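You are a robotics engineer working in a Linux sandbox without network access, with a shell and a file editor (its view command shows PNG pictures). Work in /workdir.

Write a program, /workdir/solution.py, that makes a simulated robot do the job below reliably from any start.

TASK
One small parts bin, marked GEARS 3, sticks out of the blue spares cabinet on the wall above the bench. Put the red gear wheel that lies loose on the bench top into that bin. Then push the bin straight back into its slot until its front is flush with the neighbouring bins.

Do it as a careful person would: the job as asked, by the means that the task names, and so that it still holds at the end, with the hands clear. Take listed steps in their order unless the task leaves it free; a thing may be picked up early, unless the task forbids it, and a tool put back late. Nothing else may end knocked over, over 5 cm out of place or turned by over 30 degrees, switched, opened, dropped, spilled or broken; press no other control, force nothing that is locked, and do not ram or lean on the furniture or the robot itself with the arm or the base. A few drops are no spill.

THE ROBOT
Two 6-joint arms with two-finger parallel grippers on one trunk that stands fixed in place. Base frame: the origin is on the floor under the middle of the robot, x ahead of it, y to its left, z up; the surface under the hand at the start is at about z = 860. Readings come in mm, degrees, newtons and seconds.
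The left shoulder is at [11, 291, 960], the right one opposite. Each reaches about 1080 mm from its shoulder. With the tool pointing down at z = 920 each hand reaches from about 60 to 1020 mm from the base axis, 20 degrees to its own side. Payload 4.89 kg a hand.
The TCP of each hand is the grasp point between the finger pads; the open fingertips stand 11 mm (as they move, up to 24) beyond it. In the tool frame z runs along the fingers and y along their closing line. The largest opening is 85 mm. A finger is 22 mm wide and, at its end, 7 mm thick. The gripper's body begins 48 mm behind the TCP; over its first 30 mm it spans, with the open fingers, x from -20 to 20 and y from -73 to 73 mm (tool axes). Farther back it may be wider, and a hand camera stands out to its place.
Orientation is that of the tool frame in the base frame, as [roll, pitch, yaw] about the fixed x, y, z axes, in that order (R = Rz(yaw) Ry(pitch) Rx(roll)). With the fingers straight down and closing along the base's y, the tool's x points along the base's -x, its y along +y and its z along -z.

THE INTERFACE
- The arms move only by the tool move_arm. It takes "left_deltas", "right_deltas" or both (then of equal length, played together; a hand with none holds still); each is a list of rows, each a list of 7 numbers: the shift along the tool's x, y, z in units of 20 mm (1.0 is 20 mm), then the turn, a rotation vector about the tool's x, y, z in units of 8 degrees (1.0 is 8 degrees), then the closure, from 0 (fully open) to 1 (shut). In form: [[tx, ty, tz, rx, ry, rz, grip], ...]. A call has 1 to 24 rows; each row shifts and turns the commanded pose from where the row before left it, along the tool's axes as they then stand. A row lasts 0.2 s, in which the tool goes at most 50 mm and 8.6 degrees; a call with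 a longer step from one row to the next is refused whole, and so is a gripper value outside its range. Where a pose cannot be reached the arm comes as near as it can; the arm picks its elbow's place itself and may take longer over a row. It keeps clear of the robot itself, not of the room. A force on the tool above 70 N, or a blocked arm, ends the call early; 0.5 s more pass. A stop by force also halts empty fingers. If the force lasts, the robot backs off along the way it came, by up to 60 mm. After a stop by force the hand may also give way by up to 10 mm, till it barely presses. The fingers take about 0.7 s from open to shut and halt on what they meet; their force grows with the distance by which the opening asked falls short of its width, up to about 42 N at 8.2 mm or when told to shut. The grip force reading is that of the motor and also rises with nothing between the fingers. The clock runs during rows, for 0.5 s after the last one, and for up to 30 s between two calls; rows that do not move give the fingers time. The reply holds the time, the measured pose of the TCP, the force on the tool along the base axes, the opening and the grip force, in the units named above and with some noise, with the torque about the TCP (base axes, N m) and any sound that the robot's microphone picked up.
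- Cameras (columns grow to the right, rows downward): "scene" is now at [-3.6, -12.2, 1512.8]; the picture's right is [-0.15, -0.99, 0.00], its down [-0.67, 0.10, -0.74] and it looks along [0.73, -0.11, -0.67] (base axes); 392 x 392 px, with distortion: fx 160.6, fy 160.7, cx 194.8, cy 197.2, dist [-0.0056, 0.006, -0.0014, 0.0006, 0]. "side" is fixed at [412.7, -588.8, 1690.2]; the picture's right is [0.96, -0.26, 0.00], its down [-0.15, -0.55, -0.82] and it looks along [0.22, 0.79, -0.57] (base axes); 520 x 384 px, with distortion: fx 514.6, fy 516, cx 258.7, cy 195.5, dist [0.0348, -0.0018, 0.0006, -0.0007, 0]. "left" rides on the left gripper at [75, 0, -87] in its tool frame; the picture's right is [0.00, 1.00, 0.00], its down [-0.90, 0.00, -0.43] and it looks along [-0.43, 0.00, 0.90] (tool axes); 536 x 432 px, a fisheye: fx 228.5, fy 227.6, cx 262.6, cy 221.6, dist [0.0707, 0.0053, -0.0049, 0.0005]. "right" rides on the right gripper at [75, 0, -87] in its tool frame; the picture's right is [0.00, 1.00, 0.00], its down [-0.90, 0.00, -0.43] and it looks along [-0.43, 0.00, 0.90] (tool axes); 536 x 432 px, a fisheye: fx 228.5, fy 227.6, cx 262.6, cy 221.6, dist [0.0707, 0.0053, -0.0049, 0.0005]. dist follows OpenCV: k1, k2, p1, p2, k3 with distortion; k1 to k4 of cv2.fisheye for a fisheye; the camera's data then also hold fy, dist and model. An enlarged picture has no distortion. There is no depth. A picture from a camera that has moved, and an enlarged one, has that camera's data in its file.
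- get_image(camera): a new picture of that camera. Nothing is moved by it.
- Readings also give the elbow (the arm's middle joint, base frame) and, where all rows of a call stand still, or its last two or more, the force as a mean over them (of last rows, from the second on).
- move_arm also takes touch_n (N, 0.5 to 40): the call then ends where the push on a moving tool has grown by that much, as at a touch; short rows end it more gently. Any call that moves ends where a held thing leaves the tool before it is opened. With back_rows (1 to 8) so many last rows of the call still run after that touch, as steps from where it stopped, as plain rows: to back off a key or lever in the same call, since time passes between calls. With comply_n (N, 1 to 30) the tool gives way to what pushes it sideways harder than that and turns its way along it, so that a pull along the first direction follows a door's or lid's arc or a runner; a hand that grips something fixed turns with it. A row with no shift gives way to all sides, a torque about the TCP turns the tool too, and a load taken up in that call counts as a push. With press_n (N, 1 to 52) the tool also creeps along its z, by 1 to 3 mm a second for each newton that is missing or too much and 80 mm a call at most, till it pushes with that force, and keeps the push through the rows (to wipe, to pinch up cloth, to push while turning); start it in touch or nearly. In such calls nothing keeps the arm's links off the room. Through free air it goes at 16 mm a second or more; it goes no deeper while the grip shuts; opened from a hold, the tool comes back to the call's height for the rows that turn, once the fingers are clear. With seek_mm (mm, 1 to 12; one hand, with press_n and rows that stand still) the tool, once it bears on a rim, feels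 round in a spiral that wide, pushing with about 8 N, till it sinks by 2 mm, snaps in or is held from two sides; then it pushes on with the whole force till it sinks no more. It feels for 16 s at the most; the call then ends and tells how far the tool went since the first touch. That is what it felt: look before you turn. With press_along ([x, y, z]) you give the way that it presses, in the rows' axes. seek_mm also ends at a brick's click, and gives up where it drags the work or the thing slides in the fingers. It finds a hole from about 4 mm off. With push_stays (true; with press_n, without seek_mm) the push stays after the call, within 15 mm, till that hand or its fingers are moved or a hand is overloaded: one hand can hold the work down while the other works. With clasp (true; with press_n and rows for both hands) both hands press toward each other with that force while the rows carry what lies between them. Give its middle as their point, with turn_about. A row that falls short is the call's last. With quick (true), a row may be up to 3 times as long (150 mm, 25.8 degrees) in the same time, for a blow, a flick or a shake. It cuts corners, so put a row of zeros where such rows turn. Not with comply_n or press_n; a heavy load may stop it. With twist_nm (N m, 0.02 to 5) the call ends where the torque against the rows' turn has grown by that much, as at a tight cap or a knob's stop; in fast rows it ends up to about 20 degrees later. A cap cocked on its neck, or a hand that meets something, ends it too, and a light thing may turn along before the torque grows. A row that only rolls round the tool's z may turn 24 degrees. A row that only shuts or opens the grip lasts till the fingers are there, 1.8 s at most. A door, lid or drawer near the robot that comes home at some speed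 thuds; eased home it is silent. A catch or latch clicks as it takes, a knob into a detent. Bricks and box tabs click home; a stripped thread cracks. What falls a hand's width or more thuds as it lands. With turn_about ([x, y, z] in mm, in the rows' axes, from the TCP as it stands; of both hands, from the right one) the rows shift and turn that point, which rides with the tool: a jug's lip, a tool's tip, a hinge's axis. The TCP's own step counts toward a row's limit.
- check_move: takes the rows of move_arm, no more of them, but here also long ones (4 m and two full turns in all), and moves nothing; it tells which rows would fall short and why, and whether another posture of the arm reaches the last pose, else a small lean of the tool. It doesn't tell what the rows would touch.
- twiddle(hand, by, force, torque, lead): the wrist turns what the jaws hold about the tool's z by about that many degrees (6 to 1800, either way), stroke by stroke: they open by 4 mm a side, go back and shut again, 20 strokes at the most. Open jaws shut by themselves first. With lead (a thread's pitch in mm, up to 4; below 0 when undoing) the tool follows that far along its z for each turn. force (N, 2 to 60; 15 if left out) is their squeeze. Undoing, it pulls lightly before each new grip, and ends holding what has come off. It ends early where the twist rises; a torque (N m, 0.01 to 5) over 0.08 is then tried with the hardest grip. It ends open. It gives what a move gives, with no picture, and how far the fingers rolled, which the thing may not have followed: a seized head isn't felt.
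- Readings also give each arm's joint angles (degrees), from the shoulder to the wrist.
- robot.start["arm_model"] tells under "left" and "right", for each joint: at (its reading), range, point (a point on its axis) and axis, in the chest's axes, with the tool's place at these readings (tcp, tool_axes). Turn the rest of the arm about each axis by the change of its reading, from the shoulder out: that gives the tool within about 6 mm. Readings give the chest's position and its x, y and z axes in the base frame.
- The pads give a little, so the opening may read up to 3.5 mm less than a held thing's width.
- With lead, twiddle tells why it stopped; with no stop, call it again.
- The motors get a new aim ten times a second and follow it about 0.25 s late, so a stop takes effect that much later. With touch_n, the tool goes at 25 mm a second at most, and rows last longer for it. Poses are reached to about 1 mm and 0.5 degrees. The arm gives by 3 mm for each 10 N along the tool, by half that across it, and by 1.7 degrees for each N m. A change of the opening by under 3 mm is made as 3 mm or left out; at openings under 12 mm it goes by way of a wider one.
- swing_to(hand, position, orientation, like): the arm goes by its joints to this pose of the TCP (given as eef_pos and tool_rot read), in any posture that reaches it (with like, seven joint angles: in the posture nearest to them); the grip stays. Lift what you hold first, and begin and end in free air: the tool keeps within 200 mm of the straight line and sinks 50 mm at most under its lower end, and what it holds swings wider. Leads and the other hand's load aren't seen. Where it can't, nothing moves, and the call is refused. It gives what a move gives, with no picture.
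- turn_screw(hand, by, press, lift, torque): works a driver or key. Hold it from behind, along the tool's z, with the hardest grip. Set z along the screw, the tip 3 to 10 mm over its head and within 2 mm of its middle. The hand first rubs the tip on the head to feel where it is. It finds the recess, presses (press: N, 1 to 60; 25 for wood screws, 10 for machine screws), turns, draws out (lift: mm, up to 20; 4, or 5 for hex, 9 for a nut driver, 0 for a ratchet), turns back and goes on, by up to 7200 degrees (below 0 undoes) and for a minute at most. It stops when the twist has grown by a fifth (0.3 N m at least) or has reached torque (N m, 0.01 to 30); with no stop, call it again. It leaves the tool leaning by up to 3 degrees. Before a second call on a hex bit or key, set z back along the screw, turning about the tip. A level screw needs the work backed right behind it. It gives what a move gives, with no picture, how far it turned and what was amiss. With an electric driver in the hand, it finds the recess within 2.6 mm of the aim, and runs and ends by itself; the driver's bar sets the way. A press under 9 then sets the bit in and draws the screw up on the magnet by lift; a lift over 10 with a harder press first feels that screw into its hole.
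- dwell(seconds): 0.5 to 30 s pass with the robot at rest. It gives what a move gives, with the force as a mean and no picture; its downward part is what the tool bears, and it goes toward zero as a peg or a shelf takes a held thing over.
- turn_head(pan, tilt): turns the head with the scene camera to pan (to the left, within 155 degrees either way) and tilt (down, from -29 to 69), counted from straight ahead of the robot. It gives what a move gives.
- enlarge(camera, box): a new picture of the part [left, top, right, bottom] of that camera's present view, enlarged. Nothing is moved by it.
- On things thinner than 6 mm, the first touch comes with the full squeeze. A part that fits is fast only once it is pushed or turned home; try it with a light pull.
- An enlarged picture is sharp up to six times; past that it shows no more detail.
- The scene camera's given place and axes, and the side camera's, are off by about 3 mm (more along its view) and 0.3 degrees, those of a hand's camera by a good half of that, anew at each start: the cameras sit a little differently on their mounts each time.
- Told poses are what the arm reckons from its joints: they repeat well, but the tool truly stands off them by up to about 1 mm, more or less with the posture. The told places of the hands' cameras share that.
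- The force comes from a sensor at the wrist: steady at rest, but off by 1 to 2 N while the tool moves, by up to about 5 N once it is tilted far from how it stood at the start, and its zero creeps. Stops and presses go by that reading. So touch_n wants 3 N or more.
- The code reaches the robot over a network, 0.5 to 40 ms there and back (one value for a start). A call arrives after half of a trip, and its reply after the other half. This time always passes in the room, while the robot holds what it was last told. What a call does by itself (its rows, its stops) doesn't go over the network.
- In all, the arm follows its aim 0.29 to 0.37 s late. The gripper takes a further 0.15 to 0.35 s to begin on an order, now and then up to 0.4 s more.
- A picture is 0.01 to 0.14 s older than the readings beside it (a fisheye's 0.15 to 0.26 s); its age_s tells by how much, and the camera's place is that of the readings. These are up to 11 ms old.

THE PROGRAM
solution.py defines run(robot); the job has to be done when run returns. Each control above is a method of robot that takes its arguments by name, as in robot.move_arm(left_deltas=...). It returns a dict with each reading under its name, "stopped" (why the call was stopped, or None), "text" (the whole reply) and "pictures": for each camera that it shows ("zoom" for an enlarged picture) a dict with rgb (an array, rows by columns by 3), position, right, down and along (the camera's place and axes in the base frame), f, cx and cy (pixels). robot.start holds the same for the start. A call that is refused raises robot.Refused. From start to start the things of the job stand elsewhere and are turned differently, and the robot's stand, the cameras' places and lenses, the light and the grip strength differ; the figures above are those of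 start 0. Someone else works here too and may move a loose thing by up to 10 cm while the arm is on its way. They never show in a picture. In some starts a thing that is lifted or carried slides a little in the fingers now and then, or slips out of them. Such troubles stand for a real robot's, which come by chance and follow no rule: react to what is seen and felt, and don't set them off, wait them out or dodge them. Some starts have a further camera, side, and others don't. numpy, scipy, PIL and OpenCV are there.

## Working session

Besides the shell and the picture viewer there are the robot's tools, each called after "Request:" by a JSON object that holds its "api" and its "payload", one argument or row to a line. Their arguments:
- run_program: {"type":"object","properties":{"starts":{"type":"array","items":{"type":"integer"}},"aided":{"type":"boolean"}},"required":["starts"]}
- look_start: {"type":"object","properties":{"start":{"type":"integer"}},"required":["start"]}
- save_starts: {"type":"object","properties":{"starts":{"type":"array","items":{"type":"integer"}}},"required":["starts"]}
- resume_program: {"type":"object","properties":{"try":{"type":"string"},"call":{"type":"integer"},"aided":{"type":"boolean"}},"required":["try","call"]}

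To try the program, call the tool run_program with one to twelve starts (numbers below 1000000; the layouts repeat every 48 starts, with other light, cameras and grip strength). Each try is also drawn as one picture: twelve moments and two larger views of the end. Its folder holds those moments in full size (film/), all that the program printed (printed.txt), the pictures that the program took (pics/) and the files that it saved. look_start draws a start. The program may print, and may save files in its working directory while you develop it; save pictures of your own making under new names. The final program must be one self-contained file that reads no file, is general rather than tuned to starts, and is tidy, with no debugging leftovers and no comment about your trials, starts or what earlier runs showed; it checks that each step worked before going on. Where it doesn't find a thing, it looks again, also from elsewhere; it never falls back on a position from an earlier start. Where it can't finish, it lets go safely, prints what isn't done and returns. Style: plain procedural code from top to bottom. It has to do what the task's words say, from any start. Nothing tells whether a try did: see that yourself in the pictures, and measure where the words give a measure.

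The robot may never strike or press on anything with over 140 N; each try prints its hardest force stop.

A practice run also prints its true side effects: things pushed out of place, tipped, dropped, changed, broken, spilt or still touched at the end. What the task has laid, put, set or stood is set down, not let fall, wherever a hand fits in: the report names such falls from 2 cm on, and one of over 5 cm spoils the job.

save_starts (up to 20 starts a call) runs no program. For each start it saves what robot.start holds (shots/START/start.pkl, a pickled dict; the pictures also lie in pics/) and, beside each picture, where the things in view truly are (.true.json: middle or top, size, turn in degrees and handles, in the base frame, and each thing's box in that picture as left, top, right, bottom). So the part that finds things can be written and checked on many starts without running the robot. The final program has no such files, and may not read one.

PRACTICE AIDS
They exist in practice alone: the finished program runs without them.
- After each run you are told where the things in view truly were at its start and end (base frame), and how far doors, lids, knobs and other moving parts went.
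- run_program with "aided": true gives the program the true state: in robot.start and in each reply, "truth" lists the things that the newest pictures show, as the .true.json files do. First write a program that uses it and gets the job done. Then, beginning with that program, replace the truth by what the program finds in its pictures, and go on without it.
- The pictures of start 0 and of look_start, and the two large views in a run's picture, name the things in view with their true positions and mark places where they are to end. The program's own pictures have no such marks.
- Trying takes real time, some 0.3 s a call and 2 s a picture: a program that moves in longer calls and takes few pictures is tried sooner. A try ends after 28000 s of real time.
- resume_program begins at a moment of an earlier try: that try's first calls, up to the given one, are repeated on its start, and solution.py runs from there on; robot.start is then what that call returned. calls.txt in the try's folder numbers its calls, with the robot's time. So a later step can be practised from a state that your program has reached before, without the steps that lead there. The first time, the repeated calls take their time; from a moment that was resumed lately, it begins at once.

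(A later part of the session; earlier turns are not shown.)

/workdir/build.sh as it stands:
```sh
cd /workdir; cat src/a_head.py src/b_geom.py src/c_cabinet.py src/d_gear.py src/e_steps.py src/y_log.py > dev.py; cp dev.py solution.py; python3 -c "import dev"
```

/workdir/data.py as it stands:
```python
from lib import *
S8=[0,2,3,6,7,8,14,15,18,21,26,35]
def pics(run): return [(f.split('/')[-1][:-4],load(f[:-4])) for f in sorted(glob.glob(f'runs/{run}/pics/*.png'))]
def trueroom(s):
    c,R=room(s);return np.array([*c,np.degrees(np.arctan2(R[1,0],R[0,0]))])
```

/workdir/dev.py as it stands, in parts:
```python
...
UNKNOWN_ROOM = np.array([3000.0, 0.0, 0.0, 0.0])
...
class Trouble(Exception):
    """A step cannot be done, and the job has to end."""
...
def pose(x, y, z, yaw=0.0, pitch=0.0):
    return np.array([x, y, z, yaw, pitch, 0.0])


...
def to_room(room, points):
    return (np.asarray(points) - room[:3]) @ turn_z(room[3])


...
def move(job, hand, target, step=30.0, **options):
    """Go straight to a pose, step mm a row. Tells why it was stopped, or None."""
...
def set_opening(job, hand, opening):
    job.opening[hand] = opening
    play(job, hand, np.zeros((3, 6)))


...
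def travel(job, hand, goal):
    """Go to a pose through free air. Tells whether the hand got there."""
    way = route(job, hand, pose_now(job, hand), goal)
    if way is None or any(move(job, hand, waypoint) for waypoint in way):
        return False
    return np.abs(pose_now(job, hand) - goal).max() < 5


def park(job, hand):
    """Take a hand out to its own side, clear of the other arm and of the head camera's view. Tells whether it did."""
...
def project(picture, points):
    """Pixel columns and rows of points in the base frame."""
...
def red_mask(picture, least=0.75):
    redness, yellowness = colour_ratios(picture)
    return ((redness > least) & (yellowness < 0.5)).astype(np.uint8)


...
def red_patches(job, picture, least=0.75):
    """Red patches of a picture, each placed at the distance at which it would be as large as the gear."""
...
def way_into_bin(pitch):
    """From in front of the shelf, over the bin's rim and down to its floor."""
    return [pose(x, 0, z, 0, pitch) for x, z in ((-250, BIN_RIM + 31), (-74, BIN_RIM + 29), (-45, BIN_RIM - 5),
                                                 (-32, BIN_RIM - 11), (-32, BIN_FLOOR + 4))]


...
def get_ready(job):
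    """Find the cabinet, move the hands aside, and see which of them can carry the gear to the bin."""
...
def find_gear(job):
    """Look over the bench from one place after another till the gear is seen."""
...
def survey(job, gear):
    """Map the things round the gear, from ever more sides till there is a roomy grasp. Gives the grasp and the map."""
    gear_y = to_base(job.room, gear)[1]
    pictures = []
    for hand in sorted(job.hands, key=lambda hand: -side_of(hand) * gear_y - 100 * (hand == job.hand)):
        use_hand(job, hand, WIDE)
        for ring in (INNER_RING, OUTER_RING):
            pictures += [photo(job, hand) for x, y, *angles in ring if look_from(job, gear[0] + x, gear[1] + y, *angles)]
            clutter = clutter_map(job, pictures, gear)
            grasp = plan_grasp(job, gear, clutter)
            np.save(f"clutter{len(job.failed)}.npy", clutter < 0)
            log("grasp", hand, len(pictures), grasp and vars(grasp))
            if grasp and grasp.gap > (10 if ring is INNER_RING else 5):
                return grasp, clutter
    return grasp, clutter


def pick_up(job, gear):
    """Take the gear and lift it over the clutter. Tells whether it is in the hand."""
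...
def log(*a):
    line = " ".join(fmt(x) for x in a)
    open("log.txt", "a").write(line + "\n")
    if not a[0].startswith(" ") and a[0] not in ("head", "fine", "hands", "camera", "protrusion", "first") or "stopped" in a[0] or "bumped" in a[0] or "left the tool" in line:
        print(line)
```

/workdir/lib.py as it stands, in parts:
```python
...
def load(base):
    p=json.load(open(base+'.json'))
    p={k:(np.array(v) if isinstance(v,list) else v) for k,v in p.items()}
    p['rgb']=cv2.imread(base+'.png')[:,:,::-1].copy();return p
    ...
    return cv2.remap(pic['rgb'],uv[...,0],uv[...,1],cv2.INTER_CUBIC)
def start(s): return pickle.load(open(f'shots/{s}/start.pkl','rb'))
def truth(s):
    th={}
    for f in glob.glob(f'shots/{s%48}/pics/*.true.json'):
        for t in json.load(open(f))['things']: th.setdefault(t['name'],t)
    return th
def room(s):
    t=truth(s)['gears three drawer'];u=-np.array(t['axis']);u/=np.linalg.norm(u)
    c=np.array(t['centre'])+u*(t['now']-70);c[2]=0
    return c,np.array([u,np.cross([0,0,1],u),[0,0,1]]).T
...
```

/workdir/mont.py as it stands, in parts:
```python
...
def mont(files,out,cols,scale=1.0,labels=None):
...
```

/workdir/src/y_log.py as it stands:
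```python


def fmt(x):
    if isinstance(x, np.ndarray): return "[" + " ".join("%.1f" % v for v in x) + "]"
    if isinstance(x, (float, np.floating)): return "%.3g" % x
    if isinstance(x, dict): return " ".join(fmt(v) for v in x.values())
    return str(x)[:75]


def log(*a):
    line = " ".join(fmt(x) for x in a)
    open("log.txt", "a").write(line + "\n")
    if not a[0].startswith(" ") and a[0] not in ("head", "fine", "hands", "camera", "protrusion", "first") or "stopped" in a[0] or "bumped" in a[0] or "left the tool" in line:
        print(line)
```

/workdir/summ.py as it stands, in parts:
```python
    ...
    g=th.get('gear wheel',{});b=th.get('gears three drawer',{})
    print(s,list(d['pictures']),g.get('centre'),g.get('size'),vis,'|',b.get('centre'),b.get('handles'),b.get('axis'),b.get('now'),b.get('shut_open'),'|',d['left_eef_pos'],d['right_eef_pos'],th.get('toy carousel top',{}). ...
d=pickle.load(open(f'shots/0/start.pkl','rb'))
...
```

```bash
cd /workdir && cat > mk_drop.py <<'EOF'
"""usage: mk_drop.py "{start: [(x,y,z), ...]}"  -> solution.py = dev.py + harness that drops the gear at these places"""
import sys, pickle, subprocess
plan = eval(sys.argv[1])
subprocess.run(["sh", "build.sh"], check=True)
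keyed = {}
for s, places in plan.items():
    st = pickle.load(open(f"shots/{s}/start.pkl", "rb"))
    keyed[tuple(st["left_eef_pos"])] = places
open("solution.py", "a").write('''

PLAN = %r

def run(robot):
    job = SimpleNamespace(robot=robot, reading=robot.start, room=UNKNOWN_ROOM, hand=None,
                          opening={}, resting={}, camera_error={}, failed=[])
    places = PLAN[min(PLAN, key=lambda k: np.linalg.norm(np.subtract(k, robot.start["left_eef_pos"])))]
    try:
        get_ready(job)
        for place in places + [None]:
            for _ in range(3):
                gear = find_gear(job)
                if gear is None: raise Trouble("not seen")
                if pick_up(job, gear): break
            else:
                raise Trouble("not picked")
            if place is None: break
            travel(job, job.hand, way_into_bin(40)[0] if place[0] > -250 else pose(*place, 0, 10))
            move(job, job.hand, pose(*place, 0, 40 if place[0] > -250 else 10))
            set_opening(job, job.hand, 45)
            robot.dwell(seconds=1)
            log("DROPPED", place)
        print("all picked")
    except Trouble as t:
        print("TROUBLE", t)
    park(job, job.hand)
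''' % keyed)
EOF
python3 - <<'EOF'
import re
t=open('/workdir/src/e_steps.py').read()
t=t.replace('''            np.save(f"clutter{len(job.failed)}.npy", clutter < 0)\n''','''            dump(job, gear, pictures)\n''')
open('/workdir/src/e_steps.py','w').write(t)
open('/workdir/src/y_log.py','a').write('''

def dump(job, gear, pictures):
    import pickle
    state = {k: v for k, v in vars(job).items() if k != "robot"}
    state["reading"] = {k: v for k, v in job.reading.items() if k != "pictures"}
    pickle.dump((state, gear, [{k: (cv2.imencode(".png", v)[1] if k == "rgb" else v) for k, v in p.items()} for p in pictures]), open(f"survey{len(job.failed)}.pkl", "wb"))
''')
EOF
cat mock.py t_map.py; cat lib.py | head -60
python3 - <<'EOF'
import glob,re,numpy as np
far=[];near=[]
for f in glob.glob('/workdir/runs/01[234]*/log.txt'):
    for l in open(f):
        v=l.split(']')[-1].split()
        if l.startswith('  patch') and float(v[1])>0.015 and float(v[2])>0.8: far.append([float(x) for x in v])
        if l.startswith('  near'): near.append([float(x) for x in v])
for a in (far,near): print(len(a),np.percentile(np.array(a),[0,5,50,95,100],axis=0).T.round(3))
EOF
python3 - <<'EOF'
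import sys; sys.path.insert(0,'/workdir')
import os; os.chdir('/workdir')
from data import *
for s in range(36):
    c,R=room(s);t=truth(s)
    print(s,c[:2].round(), ((np.array(t['gear wheel']['centre'])-c)@R)[:2].round() if 'gear wheel' in t else None, ((np.array(t['toy carousel top']['centre'])-c)@R)[:2].round() if 'toy carousel top' in t else None,end=' | ' if s%2==0 else '\n')
EOF
```

```text
from data import *
import dev
from dev import pose,to_room,side_of,HANDS
from types import SimpleNamespace
real=dev.pose_now
def mock(s,room=None):
    st=start(s);job=SimpleNamespace(room=trueroom(s) if room is None else room,reading=st,robot=SimpleNamespace(start=st),failed=[],resting={})
    job.at={h:real(job,h) for h in HANDS}
    for h in HANDS: dev.note_resting(job,h)
    assert all(dev.park(job,h) for h in HANDS)
    p={h:q for h in HANDS if (q:=dev.bin_pitch(job,h))}
    job.hand=min(p,key=lambda h:(p[h],side_of(h)));job.hands=list(HANDS)
    job.carriers={h:q for h,q in p.items() if q<=p[job.hand]+4}
    return job
dev.pose_now=lambda job,h: job.at[h].copy()
def _move(job,h,t,step=30,**k): job.at[h]=t.copy()
dev.move=_move
from data import *
import dev,time
from types import SimpleNamespace
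def gear_true(s):
    c,R=room(s);return R.T@(np.array(truth(s)['gear wheel']['centre'])-c)
def show(clutter,g,job,pic,half=200):
    taken=clutter<0
    h=(taken*(np.arange(taken.shape[2])*5+5)).max(2)
    im=cv2.applyColorMap(np.clip(h*255/215,0,255).astype(np.uint8),cv2.COLORMAP_JET);im[h==0]=255
    X,Y=np.meshgrid(g[0]+np.arange(half,-half,-1.),g[1]+np.arange(half,-half,-1.),indexing='ij')
    i=np.round((X-dev.BENCH_LOW[0])/5).astype(int);j=np.round((Y-dev.BENCH_LOW[1])/5).astype(int)
    ok=(i>=0)&(j>=0)&(i<h.shape[0])&(j<h.shape[1])
    out=np.full(X.shape+(3,),200,np.uint8);out[ok]=im[i[ok],j[ok]]
    cv2.circle(out,(half,half),14,(0,0,0),1)
    return out
if __name__=='__main__':
    ims=[];L=[]
    for s in S8:
        if s==3: continue
        P=pics(f'008_start{s}');job=SimpleNamespace(room=trueroom(s))
        z=[i for i,(n,p) in enumerate(P) if 'zoom' in n]
        ring=[p for n,p in P[z[5]+1:z[6]]]
        g=gear_true(s);t=time.time();m=dev.clutter_map(job,ring,g)
        np.save(f'my/clutter{s}.npy',m.astype(np.float32))
        ims.append(show(m,g,job,ring[-1]));L.append(s);print(s,len(ring),round(time.time()-t,2))
    mont(ims,'my/maps2.png',4,0.9,L)
import numpy as np, cv2, pickle, json, glob
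from mont import mont
def project(pic,P):
    d=np.asarray(P,float)-pic['position']
    x,y,z=d@pic['right'],d@pic['down'],d@pic['along']
    m=pic.get('model')
    if m=='fisheye':
        r=np.hypot(x,y)+1e-9;t=np.arctan2(r,z);k=pic['dist']
        s=t*(1+k[0]*t**2+k[1]*t**4+k[2]*t**6+k[3]*t**8)/r
        a,b=x*s,y*s
    else:
        z=np.maximum(z,1e-3);a,b=x/z,y/z
        if m=='radial':
            k1,k2,p1,p2,k3=pic['dist'];r2=a*a+b*b;s=1+k1*r2+k2*r2**2+k3*r2**3
            a,b=a*s+2*p1*a*b+p2*(r2+2*a*a),b*s+p1*(r2+2*b*b)+2*p2*a*b
    return np.stack([pic['f']*a+pic['cx'],pic.get('fy',pic['f'])*b+pic['cy']],-1)
def ray(pic,u,v):
    K=np.array([[pic['f'],0,pic['cx']],[0,pic.get('fy',pic['f']),pic['cy']],[0,0,1]]);p=np.array([[[u,v]]],float)
    m=pic.get('model')
    if m=='fisheye': a,b=cv2.fisheye.undistortPoints(p,K,np.array(pic['dist']))[0,0]
    else: a,b=cv2.undistortPoints(p,K,np.array(pic.get('dist',[0,0,0,0.])))[0,0]
    d=a*pic['right']+b*pic['down']+pic['along'];return d/np.linalg.norm(d)
def tri(obs):
    A=np.zeros((3,3));b=np.zeros(3)
    for p,u,v in obs:
        d=ray(p,u,v);M=np.eye(3)-np.outer(d,d);A+=M;b+=M@p['position']
    X=np.linalg.solve(A,b)
    return X.round(1),[np.round(project(p,X)-(u,v),1) for p,u,v in obs]
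def load(base):
    p=json.load(open(base+'.json'))
    p={k:(np.array(v) if isinstance(v,list) else v) for k,v in p.items()}
    p['rgb']=cv2.imread(base+'.png')[:,:,::-1].copy();return p
def sample(pic,P):
    uv=project(pic,P).astype(np.float32)
    return cv2.remap(pic['rgb'],uv[...,0],uv[...,1],cv2.INTER_CUBIC)
def start(s): return pickle.load(open(f'shots/{s}/start.pkl','rb'))
def truth(s):
    th={}
    for f in glob.glob(f'shots/{s%48}/pics/*.true.json'):
        for t in json.load(open(f))['things']: th.setdefault(t['name'],t)
    return th
def room(s):
    t=truth(s)['gears three drawer'];u=-np.array(t['axis']);u/=np.linalg.norm(u)
    c=np.array(t['centre'])+u*(t['now']-70);c[2]=0
    return c,np.array([u,np.cross([0,0,1],u),[0,0,1]]).T
def toroom(p,s):
    c,R=room(s);p=dict(p);p['position']=R.T@(p['position']-c)
    for k in('right','down','along'):p[k]=R.T@p[k]
    return p
def grid(im,a0,b0,da,db,step):
    im=im.copy();h,w=im.shape[:2]
    for a in np.arange(np.ceil(min(a0,a0+da*w)/step)*step,max(a0,a0+da*w),step):
        x=int(round((a-a0)/da));cv2.line(im,(x,0),(x,8),(0,255,255),1);cv2.putText(im,'%d'%a,(x-10,20),0,0.35,(0,255,255),1)
        for b in np.arange(np.ceil(min(b0,b0+db*h)/step)*step,max(b0,b0+db*h),step):
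            y=int(round((b-b0)/db));cv2.circle(im,(x,y),1,(0,0,255),-1)
    for b in np.arange(np.ceil(min(b0,b0+db*h)/step)*step,max(b0,b0+db*h),step):
        y=int(round((b-b0)/db));cv2.putText(im,'%d'%b,(0,y+4),0,0.35,(0,255,255),1)
    return im
78 [[0.982 0.987 0.998 1.01  1.01 ]
 [0.016 0.05  0.093 0.104 0.106]
 [0.858 0.862 0.873 0.903 0.918]]
29 [[0.961 0.964 0.984 1.006 1.02 ]
 [0.005 0.013 0.062 0.088 0.09 ]
 [0.856 0.874 0.899 0.915 0.928]]
0 [786.  70.] [-92.  15.] [-345.  110.] | 1 [836. 120.] [-476. -193.] [-337.  110.]
2 [836.  20.] [-345. -234.] [-386.   47.] | 3 [ 888. -152.] [-306. -136.] None
4 [836. 170.] [-447.  -52.] [-347.  110.] | 5 [886. 120.] [-402. -131.] [-386.   74.]
6 [786. 120.] [-470. -102.] [-386.  163.] | 7 [958. -11.] [-342. -238.] None
8 [986. -30.] [-364. -175.] [-455.  110.] | 9 [836. 120.] [-323. -236.] [-386.   80.]
10 [886. 170.] [-362. -190.] [-444.  110.] | 11 [836.  20.] [-390.   -8.] [-386.  162.]
12 [986. -30.] [-476.   46.] None | 13 [886. 170.] [-301. -124.] None
14 [836. 170.] [-427.   41.] [-339.  110.] | 15 [836.  70.] [-294.   55.] [-386.   59.]
16 [836. 120.] [-491. -208.] [-327.  110.] | 17 [886. 120.] [-443. -115.] [-341.  110.]
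18 [886. 120.] [-357. -119.] None | 19 [836.  20.] [-273. -178.] [-386.   -1.]
20 [886.  70.] [-261. -154.] [-386.   74.] | 21 [836. 120.] [-493. -236.] [-386.   56.]
22 [936.  20.] [-348.  -60.] [-430.  110.] | 23 [886.  70.] [-466.  -71.] None
24 [836. 120.] [-443. -195.] [-335.  110.] | 25 [936. 120.] [-466. -329.] None
26 [836.  70.] [-444.   79.] [-325.  110.] | 27 [886.  70.] [-306. -108.] [-331.  110.]
28 [936.  20.] [-315. -145.] [-386.   26.] | 29 [836. 120.] [-260.  -38.] [-386.   49.]
30 [786. 120.] [-337.    7.] [-452.   17.] | 31 [836. 120.] [-245. -173.] [-418.  110.]
32 [836. 120.] [-448. -344.] [-386.   11.] | 33 [836. 120.] [-294. -111.] [-416.  110.]
34 [936.  20.] [-408.  -84.] [-350.  110.] | 35 [886.  70.] [-248.  -52.] [-386.  152.]
```

```bash
cd /workdir && python3 mk_drop.py "{16: [(-205,0,1212),(-160,0,1212),(-125,0,1211)], 19: [(-200,50,1212),(-175,-80,1212)], 10: [(-420,90,1140),(-430,30,1140)], 24: [(-390,-330,1140),(-260,-300,1140)]}"
```

```text
(no output)
```

Request:
{"api": "run_program", "payload": {
  "starts": [16,19,10,24]
}}

```text
start 16: the program ran to its end; ended at 181 s after 148 calls; force stops 0; side effects: none; picture: runs/015_start16/film.png
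truly, at the start (base frame, mm): gear wheel middle [345.0, -88.0, 864.0], turned 147.0 degrees; gears three drawer inside top [788.0, 120.0, 1139.0], turned -90.0 degrees; gears three drawer middle [806.0, 120.0, 1151.0], slid to 100.0 (shut 0.0, open 110.0); toy carousel top middle [509.0, 230.0, 995.0], turned to -0.0 degrees (shut 0.0, open 360.0)
truly, at the end (base frame, mm): gear wheel middle [572.0, 248.0, 872.0], turned 104.0 degrees; gears three drawer inside top [788.0, 120.0, 1139.0], turned -90.0 degrees; gears three drawer middle [806.0, 120.0, 1151.0], slid to 100.0 (shut 0.0, open 110.0); light bulb middle [450.0, 514.0, 917.0], turned -90.0 degrees; light bulb middle [450.0, 450.0, 917.0], turned -90.0 degrees; toy boat cabin middle [475.0, 605.0, 877.0], turned 0.0 degrees; light bulb middle [450.0, 386.0, 917.0], turned -90.0 degrees; toy boat cabin middle [550.0, 605.0, 877.0], turned 0.0 degrees; wooden toy boat middle [420.0, 745.0, 877.0], turned -90.0 degrees; bulb stand middle [450.0, 450.0, 875.0], turned -90.0 degrees; cordless glue gun power switch middle [750.0, 718.0, 1046.0], turned to 0.0 degrees (shut 0.0, open 90.0); wooden toy boat middle [530.0, 745.0, 877.0], turned -90.0 degrees; lamp tester test key middle [655.0, 495.0, 909.0], slid to -0.0 (shut 0.0, open 3.0)
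truly, parts that move: gears three drawer slides from 0 (shut) to 110 (open) mm: 100 at the start, 100 to 100 on the way, 100 at the end; toy carousel top turns from 0 (shut) to 360 (open) degrees: -0 at the start, -0 to -0 on the way, -0 at the end; cordless glue gun power switch turns from 0 (shut) to 90 (open) degrees: 0 at the start, 0 to 0 on the way, 0 at the end; lamp tester test key slides from 0 (shut) to 3 (open) mm: -0 at the start, -0 to -0 on the way, -0 at the end; knobs three drawer slides from 0 (shut) to 110 (open) mm: 0 at the start, 0 to 0 on the way, 0 at the end; knobs four drawer slides from 0 (shut) to 110 (open) mm: 0 at the start, 0 to 0 on the way, 0 at the end; motors three drawer slides from 0 (shut) to 110 (open) mm: -0 at the start, -0 to -0 on the way, -0 at the end; motors four drawer slides from 0 (shut) to 110 (open) mm: -0 at the start, -0 to -0 on the way, -0 at the end
search (-420, -130, 0, 0) [-490.2 -208.8 864.0]
grasp right 6 right 0 0 0 72.3 -8
DROPPED (-205, 0, 1212)
search (-420, -130, 0, 0) None
search (-260, -120, 70, 0) None
search (-420, 180, 0, 0) None
search (-260, 220, -70, 0) None
search (-420, -340, 0, 0) None
search (-260, -340, 70, 0) None
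search (-560, 0, 0, 0) None
search (-300, 20, 0, 35) None
search (-300, -250, 0, 35) None
search (-420, -130, 0, 0) None
search (-260, -120, 70, 0) None
search (-420, 180, 0, 0) None
search (-260, 220, -70, 0) None
search (-420, -340, 0, 0) None
search (-260, -340, 70, 0) None
search (-560, 0, 0, 0) None
search (-300, 20, 0, 35) None
search (-300, -250, 0, 35) None
search (-420, 420, 0, 0) None
TROUBLE not seen

start 19: the program ran to its end; ended at 445 s after 252 calls; force stops 0; side effects: spare gear is still touched; picture: runs/015_start19/film.png
truly, at the start (base frame, mm): gear wheel middle [563.0, -158.0, 864.0], turned -37.0 degrees; gears three drawer inside top [788.0, 20.0, 1139.0], turned -90.0 degrees; gears three drawer middle [806.0, 20.0, 1151.0], slid to 100.0 (shut 0.0, open 110.0); toy carousel top middle [450.0, 19.0, 995.0], turned to -0.0 degrees (shut 0.0, open 360.0); toy carousel battery lid middle [444.0, -64.0, 943.0], turned to -0.0 degrees (shut 0.0, open 100.0)
truly, at the end (base frame, mm): gear wheel middle [396.0, -599.0, 1238.0], turned 0.0 degrees; gears three drawer inside top [788.0, 20.0, 1139.0], turned -90.0 degrees; gears three drawer middle [806.0, 20.0, 1151.0], slid to 100.0 (shut 0.0, open 110.0); light bulb middle [450.0, 414.0, 917.0], turned -90.0 degrees; wooden toy boat middle [420.0, 645.0, 877.0], turned -90.0 degrees; toy boat cabin middle [475.0, 505.0, 877.0], turned 0.0 degrees; wooden toy boat middle [530.0, 645.0, 877.0], turned -90.0 degrees; cordless glue gun power switch middle [750.0, 618.0, 1046.0], turned to 0.0 degrees (shut 0.0, open 90.0); light bulb middle [450.0, 350.0, 917.0], turned -90.0 degrees; battery middle [440.0, -411.0, 890.0], turned -74.0 degrees; toy boat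 cabin middle [550.0, 505.0, 877.0], turned 0.0 degrees; sanding block middle [415.0, 802.0, 875.0], turned 0.0 degrees; battery middle [440.0, -361.0, 890.0], turned -96.0 degrees; battery tester contact slide middle [608.0, -325.0, 984.0], slid to -0.0 (shut 0.0, open 26.0)
truly, parts that move: gears three drawer slides from 0 (shut) to 110 (open) mm: 100 at the start, 100 to 100 on the way, 100 at the end; toy carousel top turns from 0 (shut) to 360 (open) degrees: -0 at the start, -0 to -0 on the way, -0 at the end; toy carousel battery lid turns from 0 (shut) to 100 (open) degrees: -0 at the start, -0 to -0 on the way, -0 at the end; cordless glue gun power switch turns from 0 (shut) to 90 (open) degrees: 0 at the start, 0 to 0 on the way, 0 at the end; battery tester contact slide slides from 0 (shut) to 26 (open) mm: -0 at the start, -0 to -0 on the way, -0 at the end; knobs three drawer slides from 0 (shut) to 110 (open) mm: 0 at the start, 0 to 0 on the way, 0 at the end; motors three drawer slides from 0 (shut) to 110 (open) mm: -0 at the start, -0 to -0 on the way, -0 at the end; knobs two drawer slides from 0 (shut) to 110 (open) mm: 0 at the start, 0 to 0 on the way, 0 at the end
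search (-420, -130, 0, 0) [-272.9 -177.5 864.0]
grasp right 6 right -15 0 0 10.3 -13.3
search (-420, -130, 0, 0) [-272.9 -108.7 864.0]
grasp right 6 right 135 -10 -10 7.59 -17.6
grasp right 10 right 30 10 10 17.8 -10.5
DROPPED (-200, 50, 1212)
search (-420, -130, 0, 0) [-203.9 56.0 874.0]
grasp left 6 left 45 20 0 -1.75 -34.2
grasp left 10 left -30 20 0 -1.76 -34
grasp right 16 right -30 20 0 -1.79 -34.1
grasp right 19 right -30 20 0 -1.79 -34.1
DROPPED (-175, -80, 1212)
search (-420, -130, 0, 0) None
search (-260, -120, 70, 0) None
search (-420, 180, 0, 0) None
search (-260, 220, -70, 0) None
search (-420, -340, 0, 0) [-215.5 45.4 878.8]
grasp left 6 left 45 10 0 -0.331 -29.2
grasp left 10 left 45 20 0 0.678 -29
grasp right 16 right 30 10 0 -0.344 -29.1
grasp right 19 right 30 10 0 -0.34 -29.1
all picked

start 10: the program ran to its end; ended at 323 s after 232 calls; force stops 0; side effects: none; picture: runs/015_start10/film.png
truly, at the start (base frame, mm): gear wheel middle [524.0, -20.0, 864.0], turned -101.0 degrees; gears three drawer inside top [838.0, 170.0, 1139.0], turned -90.0 degrees; gears three drawer middle [856.0, 170.0, 1151.0], slid to 100.0 (shut 0.0, open 110.0); toy carousel top middle [442.0, 280.0, 995.0], turned to -0.0 degrees (shut 0.0, open 360.0); toy carousel battery lid middle [436.0, 197.0, 943.0], turned to -0.0 degrees (shut 0.0, open 100.0)
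truly, at the end (base frame, mm): gear wheel middle [442.0, 213.0, 945.0], turned -115.0 degrees; gears three drawer inside top [838.0, 170.0, 1139.0], turned -90.0 degrees; gears three drawer middle [856.0, 170.0, 1151.0], slid to 100.0 (shut 0.0, open 110.0); light bulb middle [500.0, 564.0, 917.0], turned -90.0 degrees; light bulb middle [500.0, 500.0, 917.0], turned -90.0 degrees; light bulb middle [500.0, 436.0, 917.0], turned -90.0 degrees; toy boat cabin middle [525.0, 655.0, 877.0], turned 0.0 degrees; bulb stand middle [500.0, 500.0, 875.0], turned -90.0 degrees; toy carousel top middle [442.0, 280.0, 995.0], turned to 0.7 degrees (shut 0.0, open 360.0); toy boat cabin middle [600.0, 655.0, 877.0], turned 0.0 degrees; wooden toy boat middle [470.0, 795.0, 877.0], turned -90.0 degrees
truly, parts that move: gears three drawer slides from 0 (shut) to 110 (open) mm: 100 at the start, 100 to 100 on the way, 100 at the end; toy carousel top turns from 0 (shut) to 360 (open) degrees: -0 at the start, -0 to 0.7 on the way, 0.7 at the end; toy carousel battery lid turns from 0 (shut) to 100 (open) degrees: -0 at the start, -0 to -0 on the way, -0 at the end; knobs three drawer slides from 0 (shut) to 110 (open) mm: 0 at the start, 0 to 0 on the way, 0 at the end; motors three drawer slides from 0 (shut) to 110 (open) mm: -0 at the start, -0 to -0 on the way, -0 at the end; knobs four drawer slides from 0 (shut) to 110 (open) mm: 0 at the start, 0 to 0 on the way, 0 at the end; knobs two drawer slides from 0 (shut) to 110 (open) mm: 0 at the start, 0 to 0 on the way, 0 at the end; motors four drawer slides from 0 (shut) to 110 (open) mm: -0 at the start, -0 to -0 on the way, -0 at the end
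search (-420, -130, 0, 0) [-360.3 -188.4 864.0]
grasp left 6 left -30 0 0 25 -8.81
search (-420, -130, 0, 0) [-414.4 -175.9 864.0]
grasp left 6 left -180 10 10 4.82 -21.5
grasp left 10 left -180 10 10 5.23 -20.9
DROPPED (-420, 90, 1140)
search (-420, -130, 0, 0) [-309.4 -82.1 864.0]
grasp left 6 left 45 -10 0 27.8 -9.37
DROPPED (-430, 30, 1140)
search (-420, -130, 0, 0) None
search (-260, -120, 70, 0) None
search (-420, 180, 0, 0) None
search (-260, 220, -70, 0) None
search (-420, -340, 0, 0) None
search (-260, -340, 70, 0) None
search (-560, 0, 0, 0) None
search (-300, 20, 0, 35) None
search (-300, -250, 0, 35) None
search (-420, 420, 0, 0) None
search (-420, -130, 0, 0) None
search (-260, -120, 70, 0) None
search (-260, 220, -70, 0) None
search (-420, -340, 0, 0) None
search (-260, -340, 70, 0) None
search (-560, 0, 0, 0) None
search (-300, 20, 0, 35) None
search (-300, -250, 0, 35) None
TROUBLE not seen

start 24: the program ran to its end; ended at 182 s after 150 calls; force stops 0; side effects: spare gear was dropped, not set down; picture: runs/015_start24/film.png
truly, at the start (base frame, mm): gear wheel middle [393.0, -75.0, 864.0], turned -159.0 degrees; gears three drawer inside top [788.0, 120.0, 1139.0], turned -90.0 degrees; gears three drawer middle [806.0, 120.0, 1151.0], slid to 100.0 (shut 0.0, open 110.0); toy carousel top middle [501.0, 230.0, 995.0], turned to -0.0 degrees (shut 0.0, open 360.0)
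truly, at the end (base frame, mm): gear wheel middle [440.0, -212.0, 872.0], turned -85.0 degrees; gears three drawer inside top [788.0, 120.0, 1139.0], turned -90.0 degrees; gears three drawer middle [806.0, 120.0, 1151.0], slid to 100.0 (shut 0.0, open 110.0); light bulb middle [450.0, 514.0, 917.0], turned -90.0 degrees; light bulb middle [450.0, 450.0, 917.0], turned -90.0 degrees; toy boat cabin middle [475.0, 605.0, 877.0], turned 0.0 degrees; light bulb middle [450.0, 386.0, 917.0], turned -90.0 degrees; toy boat cabin middle [550.0, 605.0, 877.0], turned 0.0 degrees; wooden toy boat middle [420.0, 745.0, 877.0], turned -90.0 degrees; bulb stand middle [450.0, 450.0, 875.0], turned -90.0 degrees; cordless glue gun power switch middle [750.0, 718.0, 1046.0], turned to 0.0 degrees (shut 0.0, open 90.0); wooden toy boat middle [530.0, 745.0, 877.0], turned -90.0 degrees; lamp tester test key middle [655.0, 495.0, 909.0], slid to -0.0 (shut 0.0, open 3.0)
truly, parts that move: gears three drawer slides from 0 (shut) to 110 (open) mm: 100 at the start, 100 to 100 on the way, 100 at the end; toy carousel top turns from 0 (shut) to 360 (open) degrees: -0 at the start, -0 to -0 on the way, -0 at the end; cordless glue gun power switch turns from 0 (shut) to 90 (open) degrees: 0 at the start, 0 to 0 on the way, 0 at the end; lamp tester test key slides from 0 (shut) to 3 (open) mm: -0 at the start, -0 to -0 on the way, -0 at the end; knobs four drawer slides from 0 (shut) to 110 (open) mm: 0 at the start, 0 to 0 on the way, 0 at the end; knobs three drawer slides from 0 (shut) to 110 (open) mm: 0 at the start, 0 to 0 on the way, 0 at the end; motors four drawer slides from 0 (shut) to 110 (open) mm: -0 at the start, -0 to -0 on the way, -0 at the end; battery charger left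 contact clip turns from 0 (shut) to 100 (open) degrees: 100 at the start, 100 to 100 on the way, 100 at the end
search (-420, -130, 0, 0) [-444.6 -194.5 864.0]
grasp right 6 right 0 0 0 46.4 -8.01
DROPPED (-390, -330, 1140)
search (-420, -130, 0, 0) None
search (-260, -120, 70, 0) None
search (-420, 180, 0, 0) None
search (-260, 220, -70, 0) None
search (-420, -340, 0, 0) None
search (-260, -340, 70, 0) None
search (-560, 0, 0, 0) None
search (-300, 20, 0, 35) None
search (-300, -250, 0, 35) None
search (-420, -130, 0, 0) None
search (-260, -120, 70, 0) None
search (-420, 180, 0, 0) None
search (-260, 220, -70, 0) None
search (-420, -340, 0, 0) None
search (-260, -340, 70, 0) None
search (-560, 0, 0, 0) None
search (-300, 20, 0, 35) None
search (-300, -250, 0, 35) None
search (-420, 420, 0, 0) None
TROUBLE not seen
```

```bash
cd /workdir && cat > t_lost.py <<'EOF'
from data import *
import sys
def crops(run,P,n=8,skip=0):
    out=[];L=[]
    for name,p in pics(run):
        if int(name[:3])<skip or 'scene' in name or 'side' in name: continue
        u,v=project(p,np.array(P,float));h,w=p['rgb'].shape[:2]
        d=np.linalg.norm(P-p['position']);r=int(45*p['f']/d)
        if not(0<u<w and 0<v<h): continue
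        im=cv2.getRectSubPix(p['rgb'][:,:,::-1].copy(),(2*r,2*r),(float(u),float(v)))
        out.append(cv2.resize(im,(150,150),interpolation=cv2.INTER_CUBIC));L.append(name)
    return out[:n],L[:n]
if __name__=='__main__':
    A=[];B=[]
    for run,P,sk in (('015_start16',[572,248,872],int(sys.argv[1])),('015_start19',[620,65,880],int(sys.argv[2])),('015_start10',[442,213,945],int(sys.argv[3])),('015_start24',[440,-212,872],int(sys.argv[4]))):
        a,b=crops(run,P,16,sk);A+=a;B+=b;print(len(a))
    mont(A,'my/lost.png',8,1,B)
EOF
for s in 16 19 10 24; do echo == $s; ls runs/015_start$s/pics/*.png | xargs -n1 basename | sed 's/.png//; s/_//; s/oom//; s/eft//; s/ight//' | tr '\n' ' ' | cut -c1-900; echo; grep -n dwell runs/015_start$s/calls.txt; done; sed -n '/DROPPED (-175/,/grasp/p' runs/015_start19/log.txt
```

```text
== 16
000l 000r 000scene 000side 004z 010z 012l 016r 021r 022z 023z 027r 028z 030r 031z 035r 037r 040r 042r 045r 047r 054r 055z 062r 066r 075r 076z 077z 078z 079z 081r 082z 083z 084z 085z 088r 089z 090z 091z 093r 094z 095z 098r 099z 100z 102r 103z 104z 107r 108z 110r 111z 112z 113z 115r 116z 121l 122z 123z 124z 125z 128l 129z 130z 131z 132z 134l 135z 136z 138l 139z 140z 141z 144l 145z 146z 147z 149l 150z 152l 153z 156l 157z 158z 159z 161l 162z 166l 167z 168z 169z 

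58:58 100.5 s dwell
== 19
000l 000r 000scene 000side 004z 010z 012l 016r 020r 021z 022z 025r 026z 029r 030z 033r 036r 038r 041r 043r 046r 053r 054z 060r 061z 064r 065z 068r 071r 073r 076r 078r 081r 084r 086r 088r 091r 098r 099z 106r 110r 118r 119z 121r 122z 128l 131l 133l 135l 137l 140l 142l 144l 147l 149l 154r 156r 158r 161r 163r 165r 168r 170r 172r 177r 178z 185r 188r 196r 197z 198z 199z 200z 202r 203z 204z 205z 206z 208r 209z 210z 211z 213r 214z 215z 216z 217z 220r 221z 223r 224z 225z 226z 232l 234l 236l 238l 240l 242l 245l 247l 249l 251l 256r 258r 260r 262r 264r 266r 269r 271r 273r 278r 279z 284r 288r 

93:93 162.3 s dwell
161:161 296.4 s dwell
== 10
000l 000r 000scene 000side 004z 010z 012l 016r 020l 021z 022z 025l 026z 029l 030z 033l 036l 038l 041l 043l 046l 053l 054z 060l 061z 064l 065z 068l 071l 073l 076l 078l 081l 084l 090l 096l 098l 105l 106z 113l 116l 126l 127z 129l 130z 134l 136l 138l 141l 143l 145l 152l 153z 159l 163l 171l 172z 173z 174z 175z 177l 178z 179z 180z 181z 183l 184z 185z 188l 189z 190z 192l 193z 194z 195z 197l 198z 199z 201l 202z 203z 204z 207l 208z 209z 210z 212l 213z 216l 217z 218z 219z 220z 226r 227z 228z 229z 230z 232r 233z 234z 235z 236z 238r 239z 240z 242r 243z 244z 245z 246z 249r 250z 251z 253r 254z 255z 256z 258r 259z 260z 261z 263r 264z 

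100:100 175.5 s dwell
139:139 243.6 s dwell
== 24
000l 000r 000scene 000side 004z 010z 012l 016r 021r 022z 023z 027r 028z 030r 031z 035r 037r 040r 042r 045r 047r 054r 055z 062r 066r 075r 076z 077z 078z 080r 081z 082z 083z 086r 087z 088z 089z 091r 092z 093z 094z 097r 098z 099z 100z 101z 103r 104z 105z 106z 109r 110z 111z 113r 114z 115z 117r 118z 123l 124z 125z 126z 127z 130l 131z 132z 133z 135l 136z 137z 138z 140l 141z 142z 145l 146z 147z 148z 149z 151l 152z 153z 155l 156z 157z 160l 161z 162z 164l 165z 169l 170z 171z 

58:58 99.9 s dwell
DROPPED (-175, -80, 1212)
   view [-345.0 -130.0 1120.0 0.0 0.0 0.0] [0.0 0.0]
  patch [-223.6 59.2 939.8] 1.26 -0.143 0.66
  patch [-216.1 41.2 880.6] 1.05 0.00752 0.93
  patch [-168.3 107.8 864.0] 0.98 -0.134 0.758
  patch [138.4 444.7 351.3] 0.418 -0.109 0.737
  patch [-215.0 42.0 879.0] 1.04 0.0087 0.93
  patch [-263.4 138.1 1056.7] 2.1 -0.114 0.991
  patch [-242.4 244.1 989.7] 1.52 -0.0621 0.729
  patch [-264.9 135.3 1058.4] 2.12 -0.107 0.985
  patch [-242.2 244.7 989.3] 1.52 -0.0808 0.74
search (-420, -130, 0, 0) None
   view [-234.3 -49.5 1120.0 70.0 0.0 0.0] [0.0 0.0]
  patch [-219.8 42.4 881.7] 1.05 -0.00654 0.94
  patch [-180.6 92.9 891.1] 1.08 -0.107 0.739
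  patch [-109.5 389.6 418.4] 0.452 -0.0569 0.721
  patch [-219.8 42.4 881.3] 1.05 -0.00671 0.941
  patch [-168.0 217.4 1005.1] 1.62 -0.0768 0.809
  patch [-195.2 291.4 962.2] 1.36 -0.0983 0.745
  patch [-168.5 215.3 1006.5] 1.63 -0.146 0.686
  patch [-195.2 291.5 962.1] 1.36 -0.0746 0.743
search (-260, -120, 70, 0) None
   view [-345.0 180.0 1120.0 0.0 0.0 0.0] [0.0 0.0]
  patch [-194.0 107.1 895.6] 1.09 -0.133 0.754
  patch [-212.7 33.8 874.6] 1.03 -0.0633 0.954
  patch [-230.6 341.0 970.3] 1.41 -0.271 0.726
search (-420, 180, 0, 0) None
   view [-284.3 149.5 1120.0 -70.0 0.0 0.0] [-50.0 0.0]
  patch [-216.7 30.8 874.3] 1.03 -0.0139 0.946
  patch [-55.1 -39.6 443.2] 0.466 -0.243 0.645
  patch [-179.8 103.1 882.3] 1.05 -0.137 0.718
  patch [-60.4 -34.1 462.4] 0.478 -0.147 0.606
  patch [-337.4 38.4 1023.3] 1.77 -0.224 0.796
  patch [-348.7 109.7 1098.2] 2.76 -0.254 0.712
  patch [-231.3 284.7 1090.9] 2.61 -0.108 0.973
  patch [-224.3 321.4 1015.1] 1.7 -0.116 0.984
search (-260, 220, -70, 0) None
   view [-345.0 -340.0 1120.0 0.0 0.0 0.0] [0.0 0.0]
  patch [-168.5 112.5 864.0] 0.969 -0.16 0.765
  patch [319.0 1110.8 66.3] 0.314 -0.17 0.556
  patch [-215.5 45.4 878.8] 1.04 0.0294 0.917
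search (-420, -340, 0, 0) [-215.5 45.4 878.8]
   view [-240.5 45.4 1120.0 0.0 0.0 0.0] [-100.0 0.0]
  patch [-216.1 39.1 876.5] 1.04 -0.0726 0.95
  patch [-170.9 103.1 864.0] 1.02 -0.127 0.74
  patch [-71.2 160.2 513.0] 0.51 -0.171 0.541
  patch [-220.8 206.9 1068.8] 2.28 -0.113 0.99
  patch [-217.6 282.0 996.9] 1.57 -0.116 0.979
  closer None
   view [-222.5 -30.8 1120.0 80.0 0.0 0.0] [-150.0 0.0]
   view [-220.5 -134.6 1120.0 0.0 0.0 0.0] [0.0 0.0]
   view [-330.5 45.4 1120.0 0.0 0.0 0.0] [0.0 0.0]
   view [-220.5 225.4 1120.0 0.0 0.0 0.0] [0.0 0.0]
   view [-222.5 121.5 1120.0 -80.0 0.0 0.0] [-150.0 0.0]
   view [-240.5 45.4 1120.0 0.0 0.0 0.0] [-100.0 0.0]
grasp left 6 left 45 10 0 -0.331 -29.2
```

```bash
cd /workdir && python3 t_lost.py 75 196 171 75
```

```text
16
16
16
16
```

View /workdir/my/lost.png

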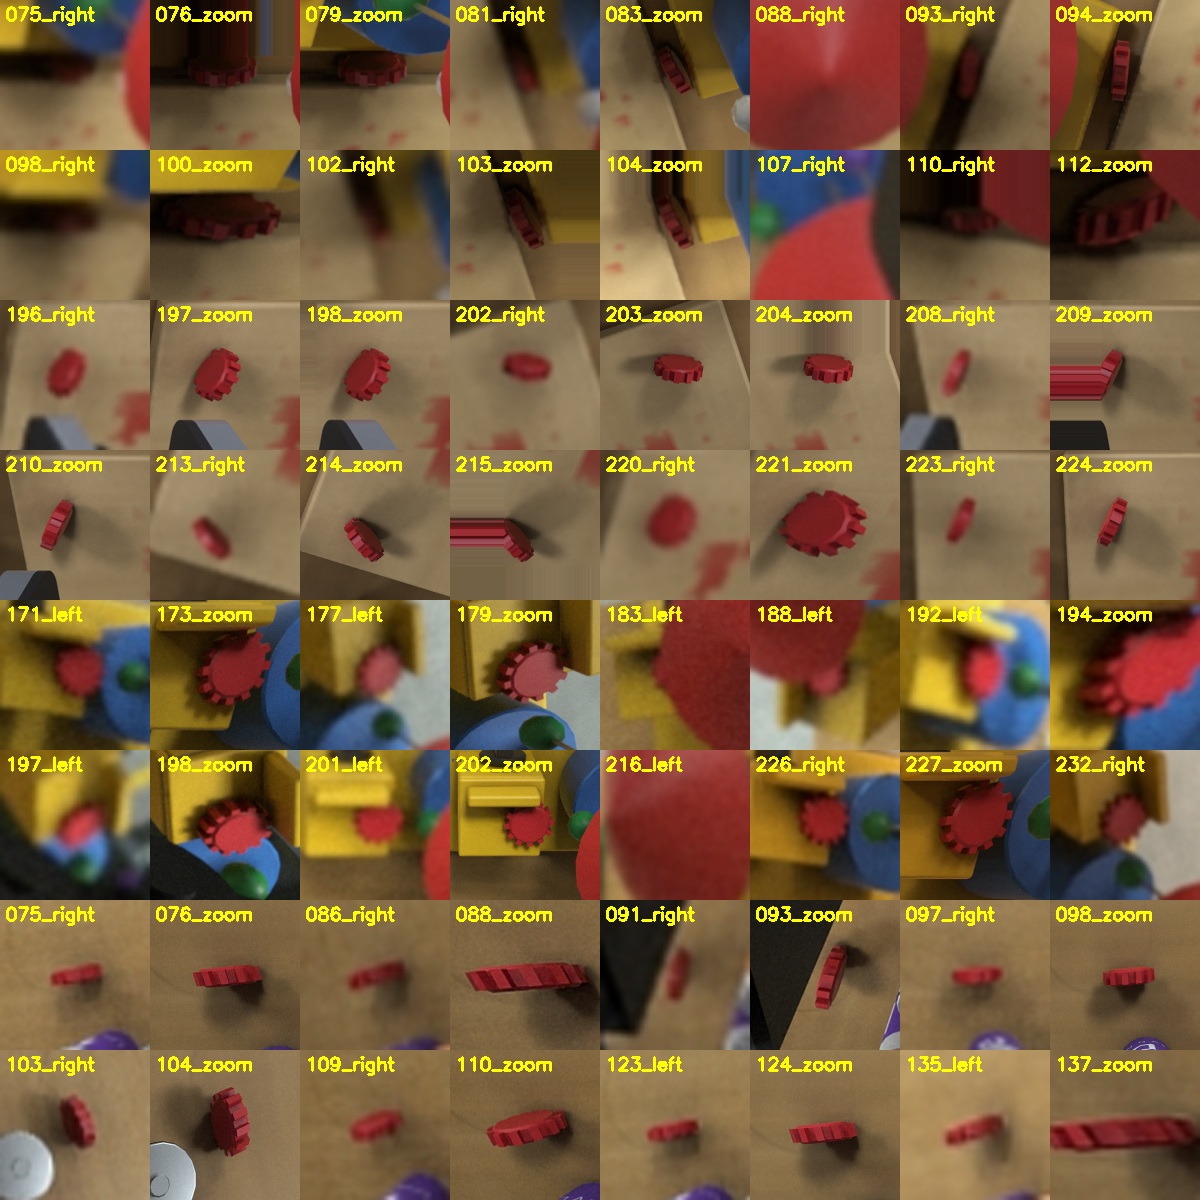

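```bash
cd /workdir && cat > t_cand.py <<'EOF'
from data import *
import dev,sys
from types import SimpleNamespace
CASES=(('015_start16',[572,248,872],75,999),('015_start19',[620,60,879],196,227),('015_start10',[442,213,945],171,999),('015_start24',[440,-212,872],75,999))
if __name__=='__main__':
  A=[];B=[]
  for run,P,a,b in CASES:
    s=int(run.split('start')[1]);job=SimpleNamespace(room=trueroom(s));g=dev.to_room(job.room,np.array(P,float));print(run,g)
    done=None
    for name,p in pics(run):
        if not a<=int(name[:3])<b: continue
        if 'zoom' not in name: view=name;continue
        uv=project(p,np.array(P,float))
        if done==view or uv.min()<60 or uv.max()>p['rgb'].shape[0]-60: continue
        done=view
        q=[q for q in dev.red_patches(job,p) if np.linalg.norm(q.pixel-uv)<q.width*0.6 and q.width>15]
        for k in q: print('  ',name,(k.place-g).round(),'size %.2f teeth %.3f solid %.2f'%(k.size,k.teeth,k.solid))
        r=int(25*p['f']/np.linalg.norm(P-p['position']))
        im=p['rgb'][:,:,::-1].copy();cv2.drawContours(im,cv2.findContours(dev.red_mask(p),cv2.RETR_EXTERNAL,cv2.CHAIN_APPROX_NONE)[0],-1,(0,255,0),1)
        A.append(cv2.resize(cv2.getRectSubPix(im,(2*r,2*r),tuple(map(float,uv))),(130,130)));B.append(name[:3])
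  mont(A,'my/cand.png',9,1,B)
EOF
python3 t_cand.py
```

```text
015_start16 [-264.  128.  872.]
   079_zoom [ 1.  4. -8.] size 0.99 teeth -0.002 solid 0.51
   083_zoom [ 0.  3. -8.] size 0.96 teeth -0.067 solid 0.89
   094_zoom [-3.  1. -8.] size 0.98 teeth -0.036 solid 0.95
   100_zoom [ 33. 101. -77.] size 0.84 teeth -0.095 solid 0.59
   123_zoom [ 4.  6. -8.] size 1.01 teeth -0.038 solid 0.54
   131_zoom [ 1.  3. -8.] size 1.00 teeth -0.040 solid 0.84
   139_zoom [-1.  0. -8.] size 1.02 teeth -0.048 solid 0.93
   145_zoom [ 38. 109. -81.] size 0.83 teeth -0.149 solid 0.51
   167_zoom [ 3. -3. -8.] size 1.01 teeth -0.052 solid 0.86
015_start19 [-216.   40.  879.]
   197_zoom [-1. -0.  3.] size 1.05 teeth 0.008 solid 0.93
   203_zoom [-4.  1.  4.] size 1.05 teeth -0.007 solid 0.94
   210_zoom [ 2. -7. -3.] size 1.03 teeth -0.063 solid 0.95
   214_zoom [-1. -9. -3.] size 1.03 teeth -0.014 solid 0.95
   221_zoom [-0.  4.  1.] size 1.05 teeth 0.029 solid 0.92
   224_zoom [-1. -2. -1.] size 1.04 teeth -0.073 solid 0.95
015_start10 [-444.   43.  945.]
   173_zoom [-2.  9. -9.] size 1.25 teeth 0.006 solid 0.87
   179_zoom [-8.  4. -8.] size 1.25 teeth -0.143 solid 0.53
   194_zoom [-4. 18. -9.] size 1.24 teeth -0.033 solid 0.90
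   198_zoom [-16.  29. -17.] size 1.21 teeth -0.022 solid 0.86
   202_zoom [ 0.  3. -1.] size 1.28 teeth 0.009 solid 0.84
   227_zoom [ -3.   9. -13.] size 1.23 teeth 0.013 solid 0.85
   233_zoom [ -7.   5. -12.] size 1.23 teeth -0.009 solid 0.87
   244_zoom [ -3.  18. -15.] size 1.22 teeth -0.024 solid 0.87
   250_zoom [-10.  20. -16.] size 1.21 teeth -0.043 solid 0.84
   254_zoom [-1.  1. -4.] size 1.27 teeth 0.012 solid 0.83
015_start24 [-396. -332.  872.]
   076_zoom [ 1. -3. -8.] size 1.01 teeth -0.067 solid 0.96
   088_zoom [ 1. -8. -8.] size 1.02 teeth -0.076 solid 0.93
   093_zoom [  2. -11.  -8.] size 1.00 teeth -0.084 solid 0.92
   098_zoom [ 1.  2. -8.] size 1.01 teeth -0.054 solid 0.97
   104_zoom [-5.  0. -8.] size 1.01 teeth -0.007 solid 0.93
   110_zoom [ 5. -6. -8.] size 1.02 teeth -0.024 solid 0.95
   124_zoom [ 4. -6. -8.] size 1.01 teeth -0.068 solid 0.96
   137_zoom [  3. -13.  -8.] size 1.00 teeth -0.081 solid 0.90
   146_zoom [ 4. -1. -8.] size 1.01 teeth -0.054 solid 0.96
   152_zoom [-0.  2. -8.] size 1.00 teeth -0.014 solid 0.94
   156_zoom [ 8. -9. -8.] size 1.02 teeth -0.026 solid 0.96
```

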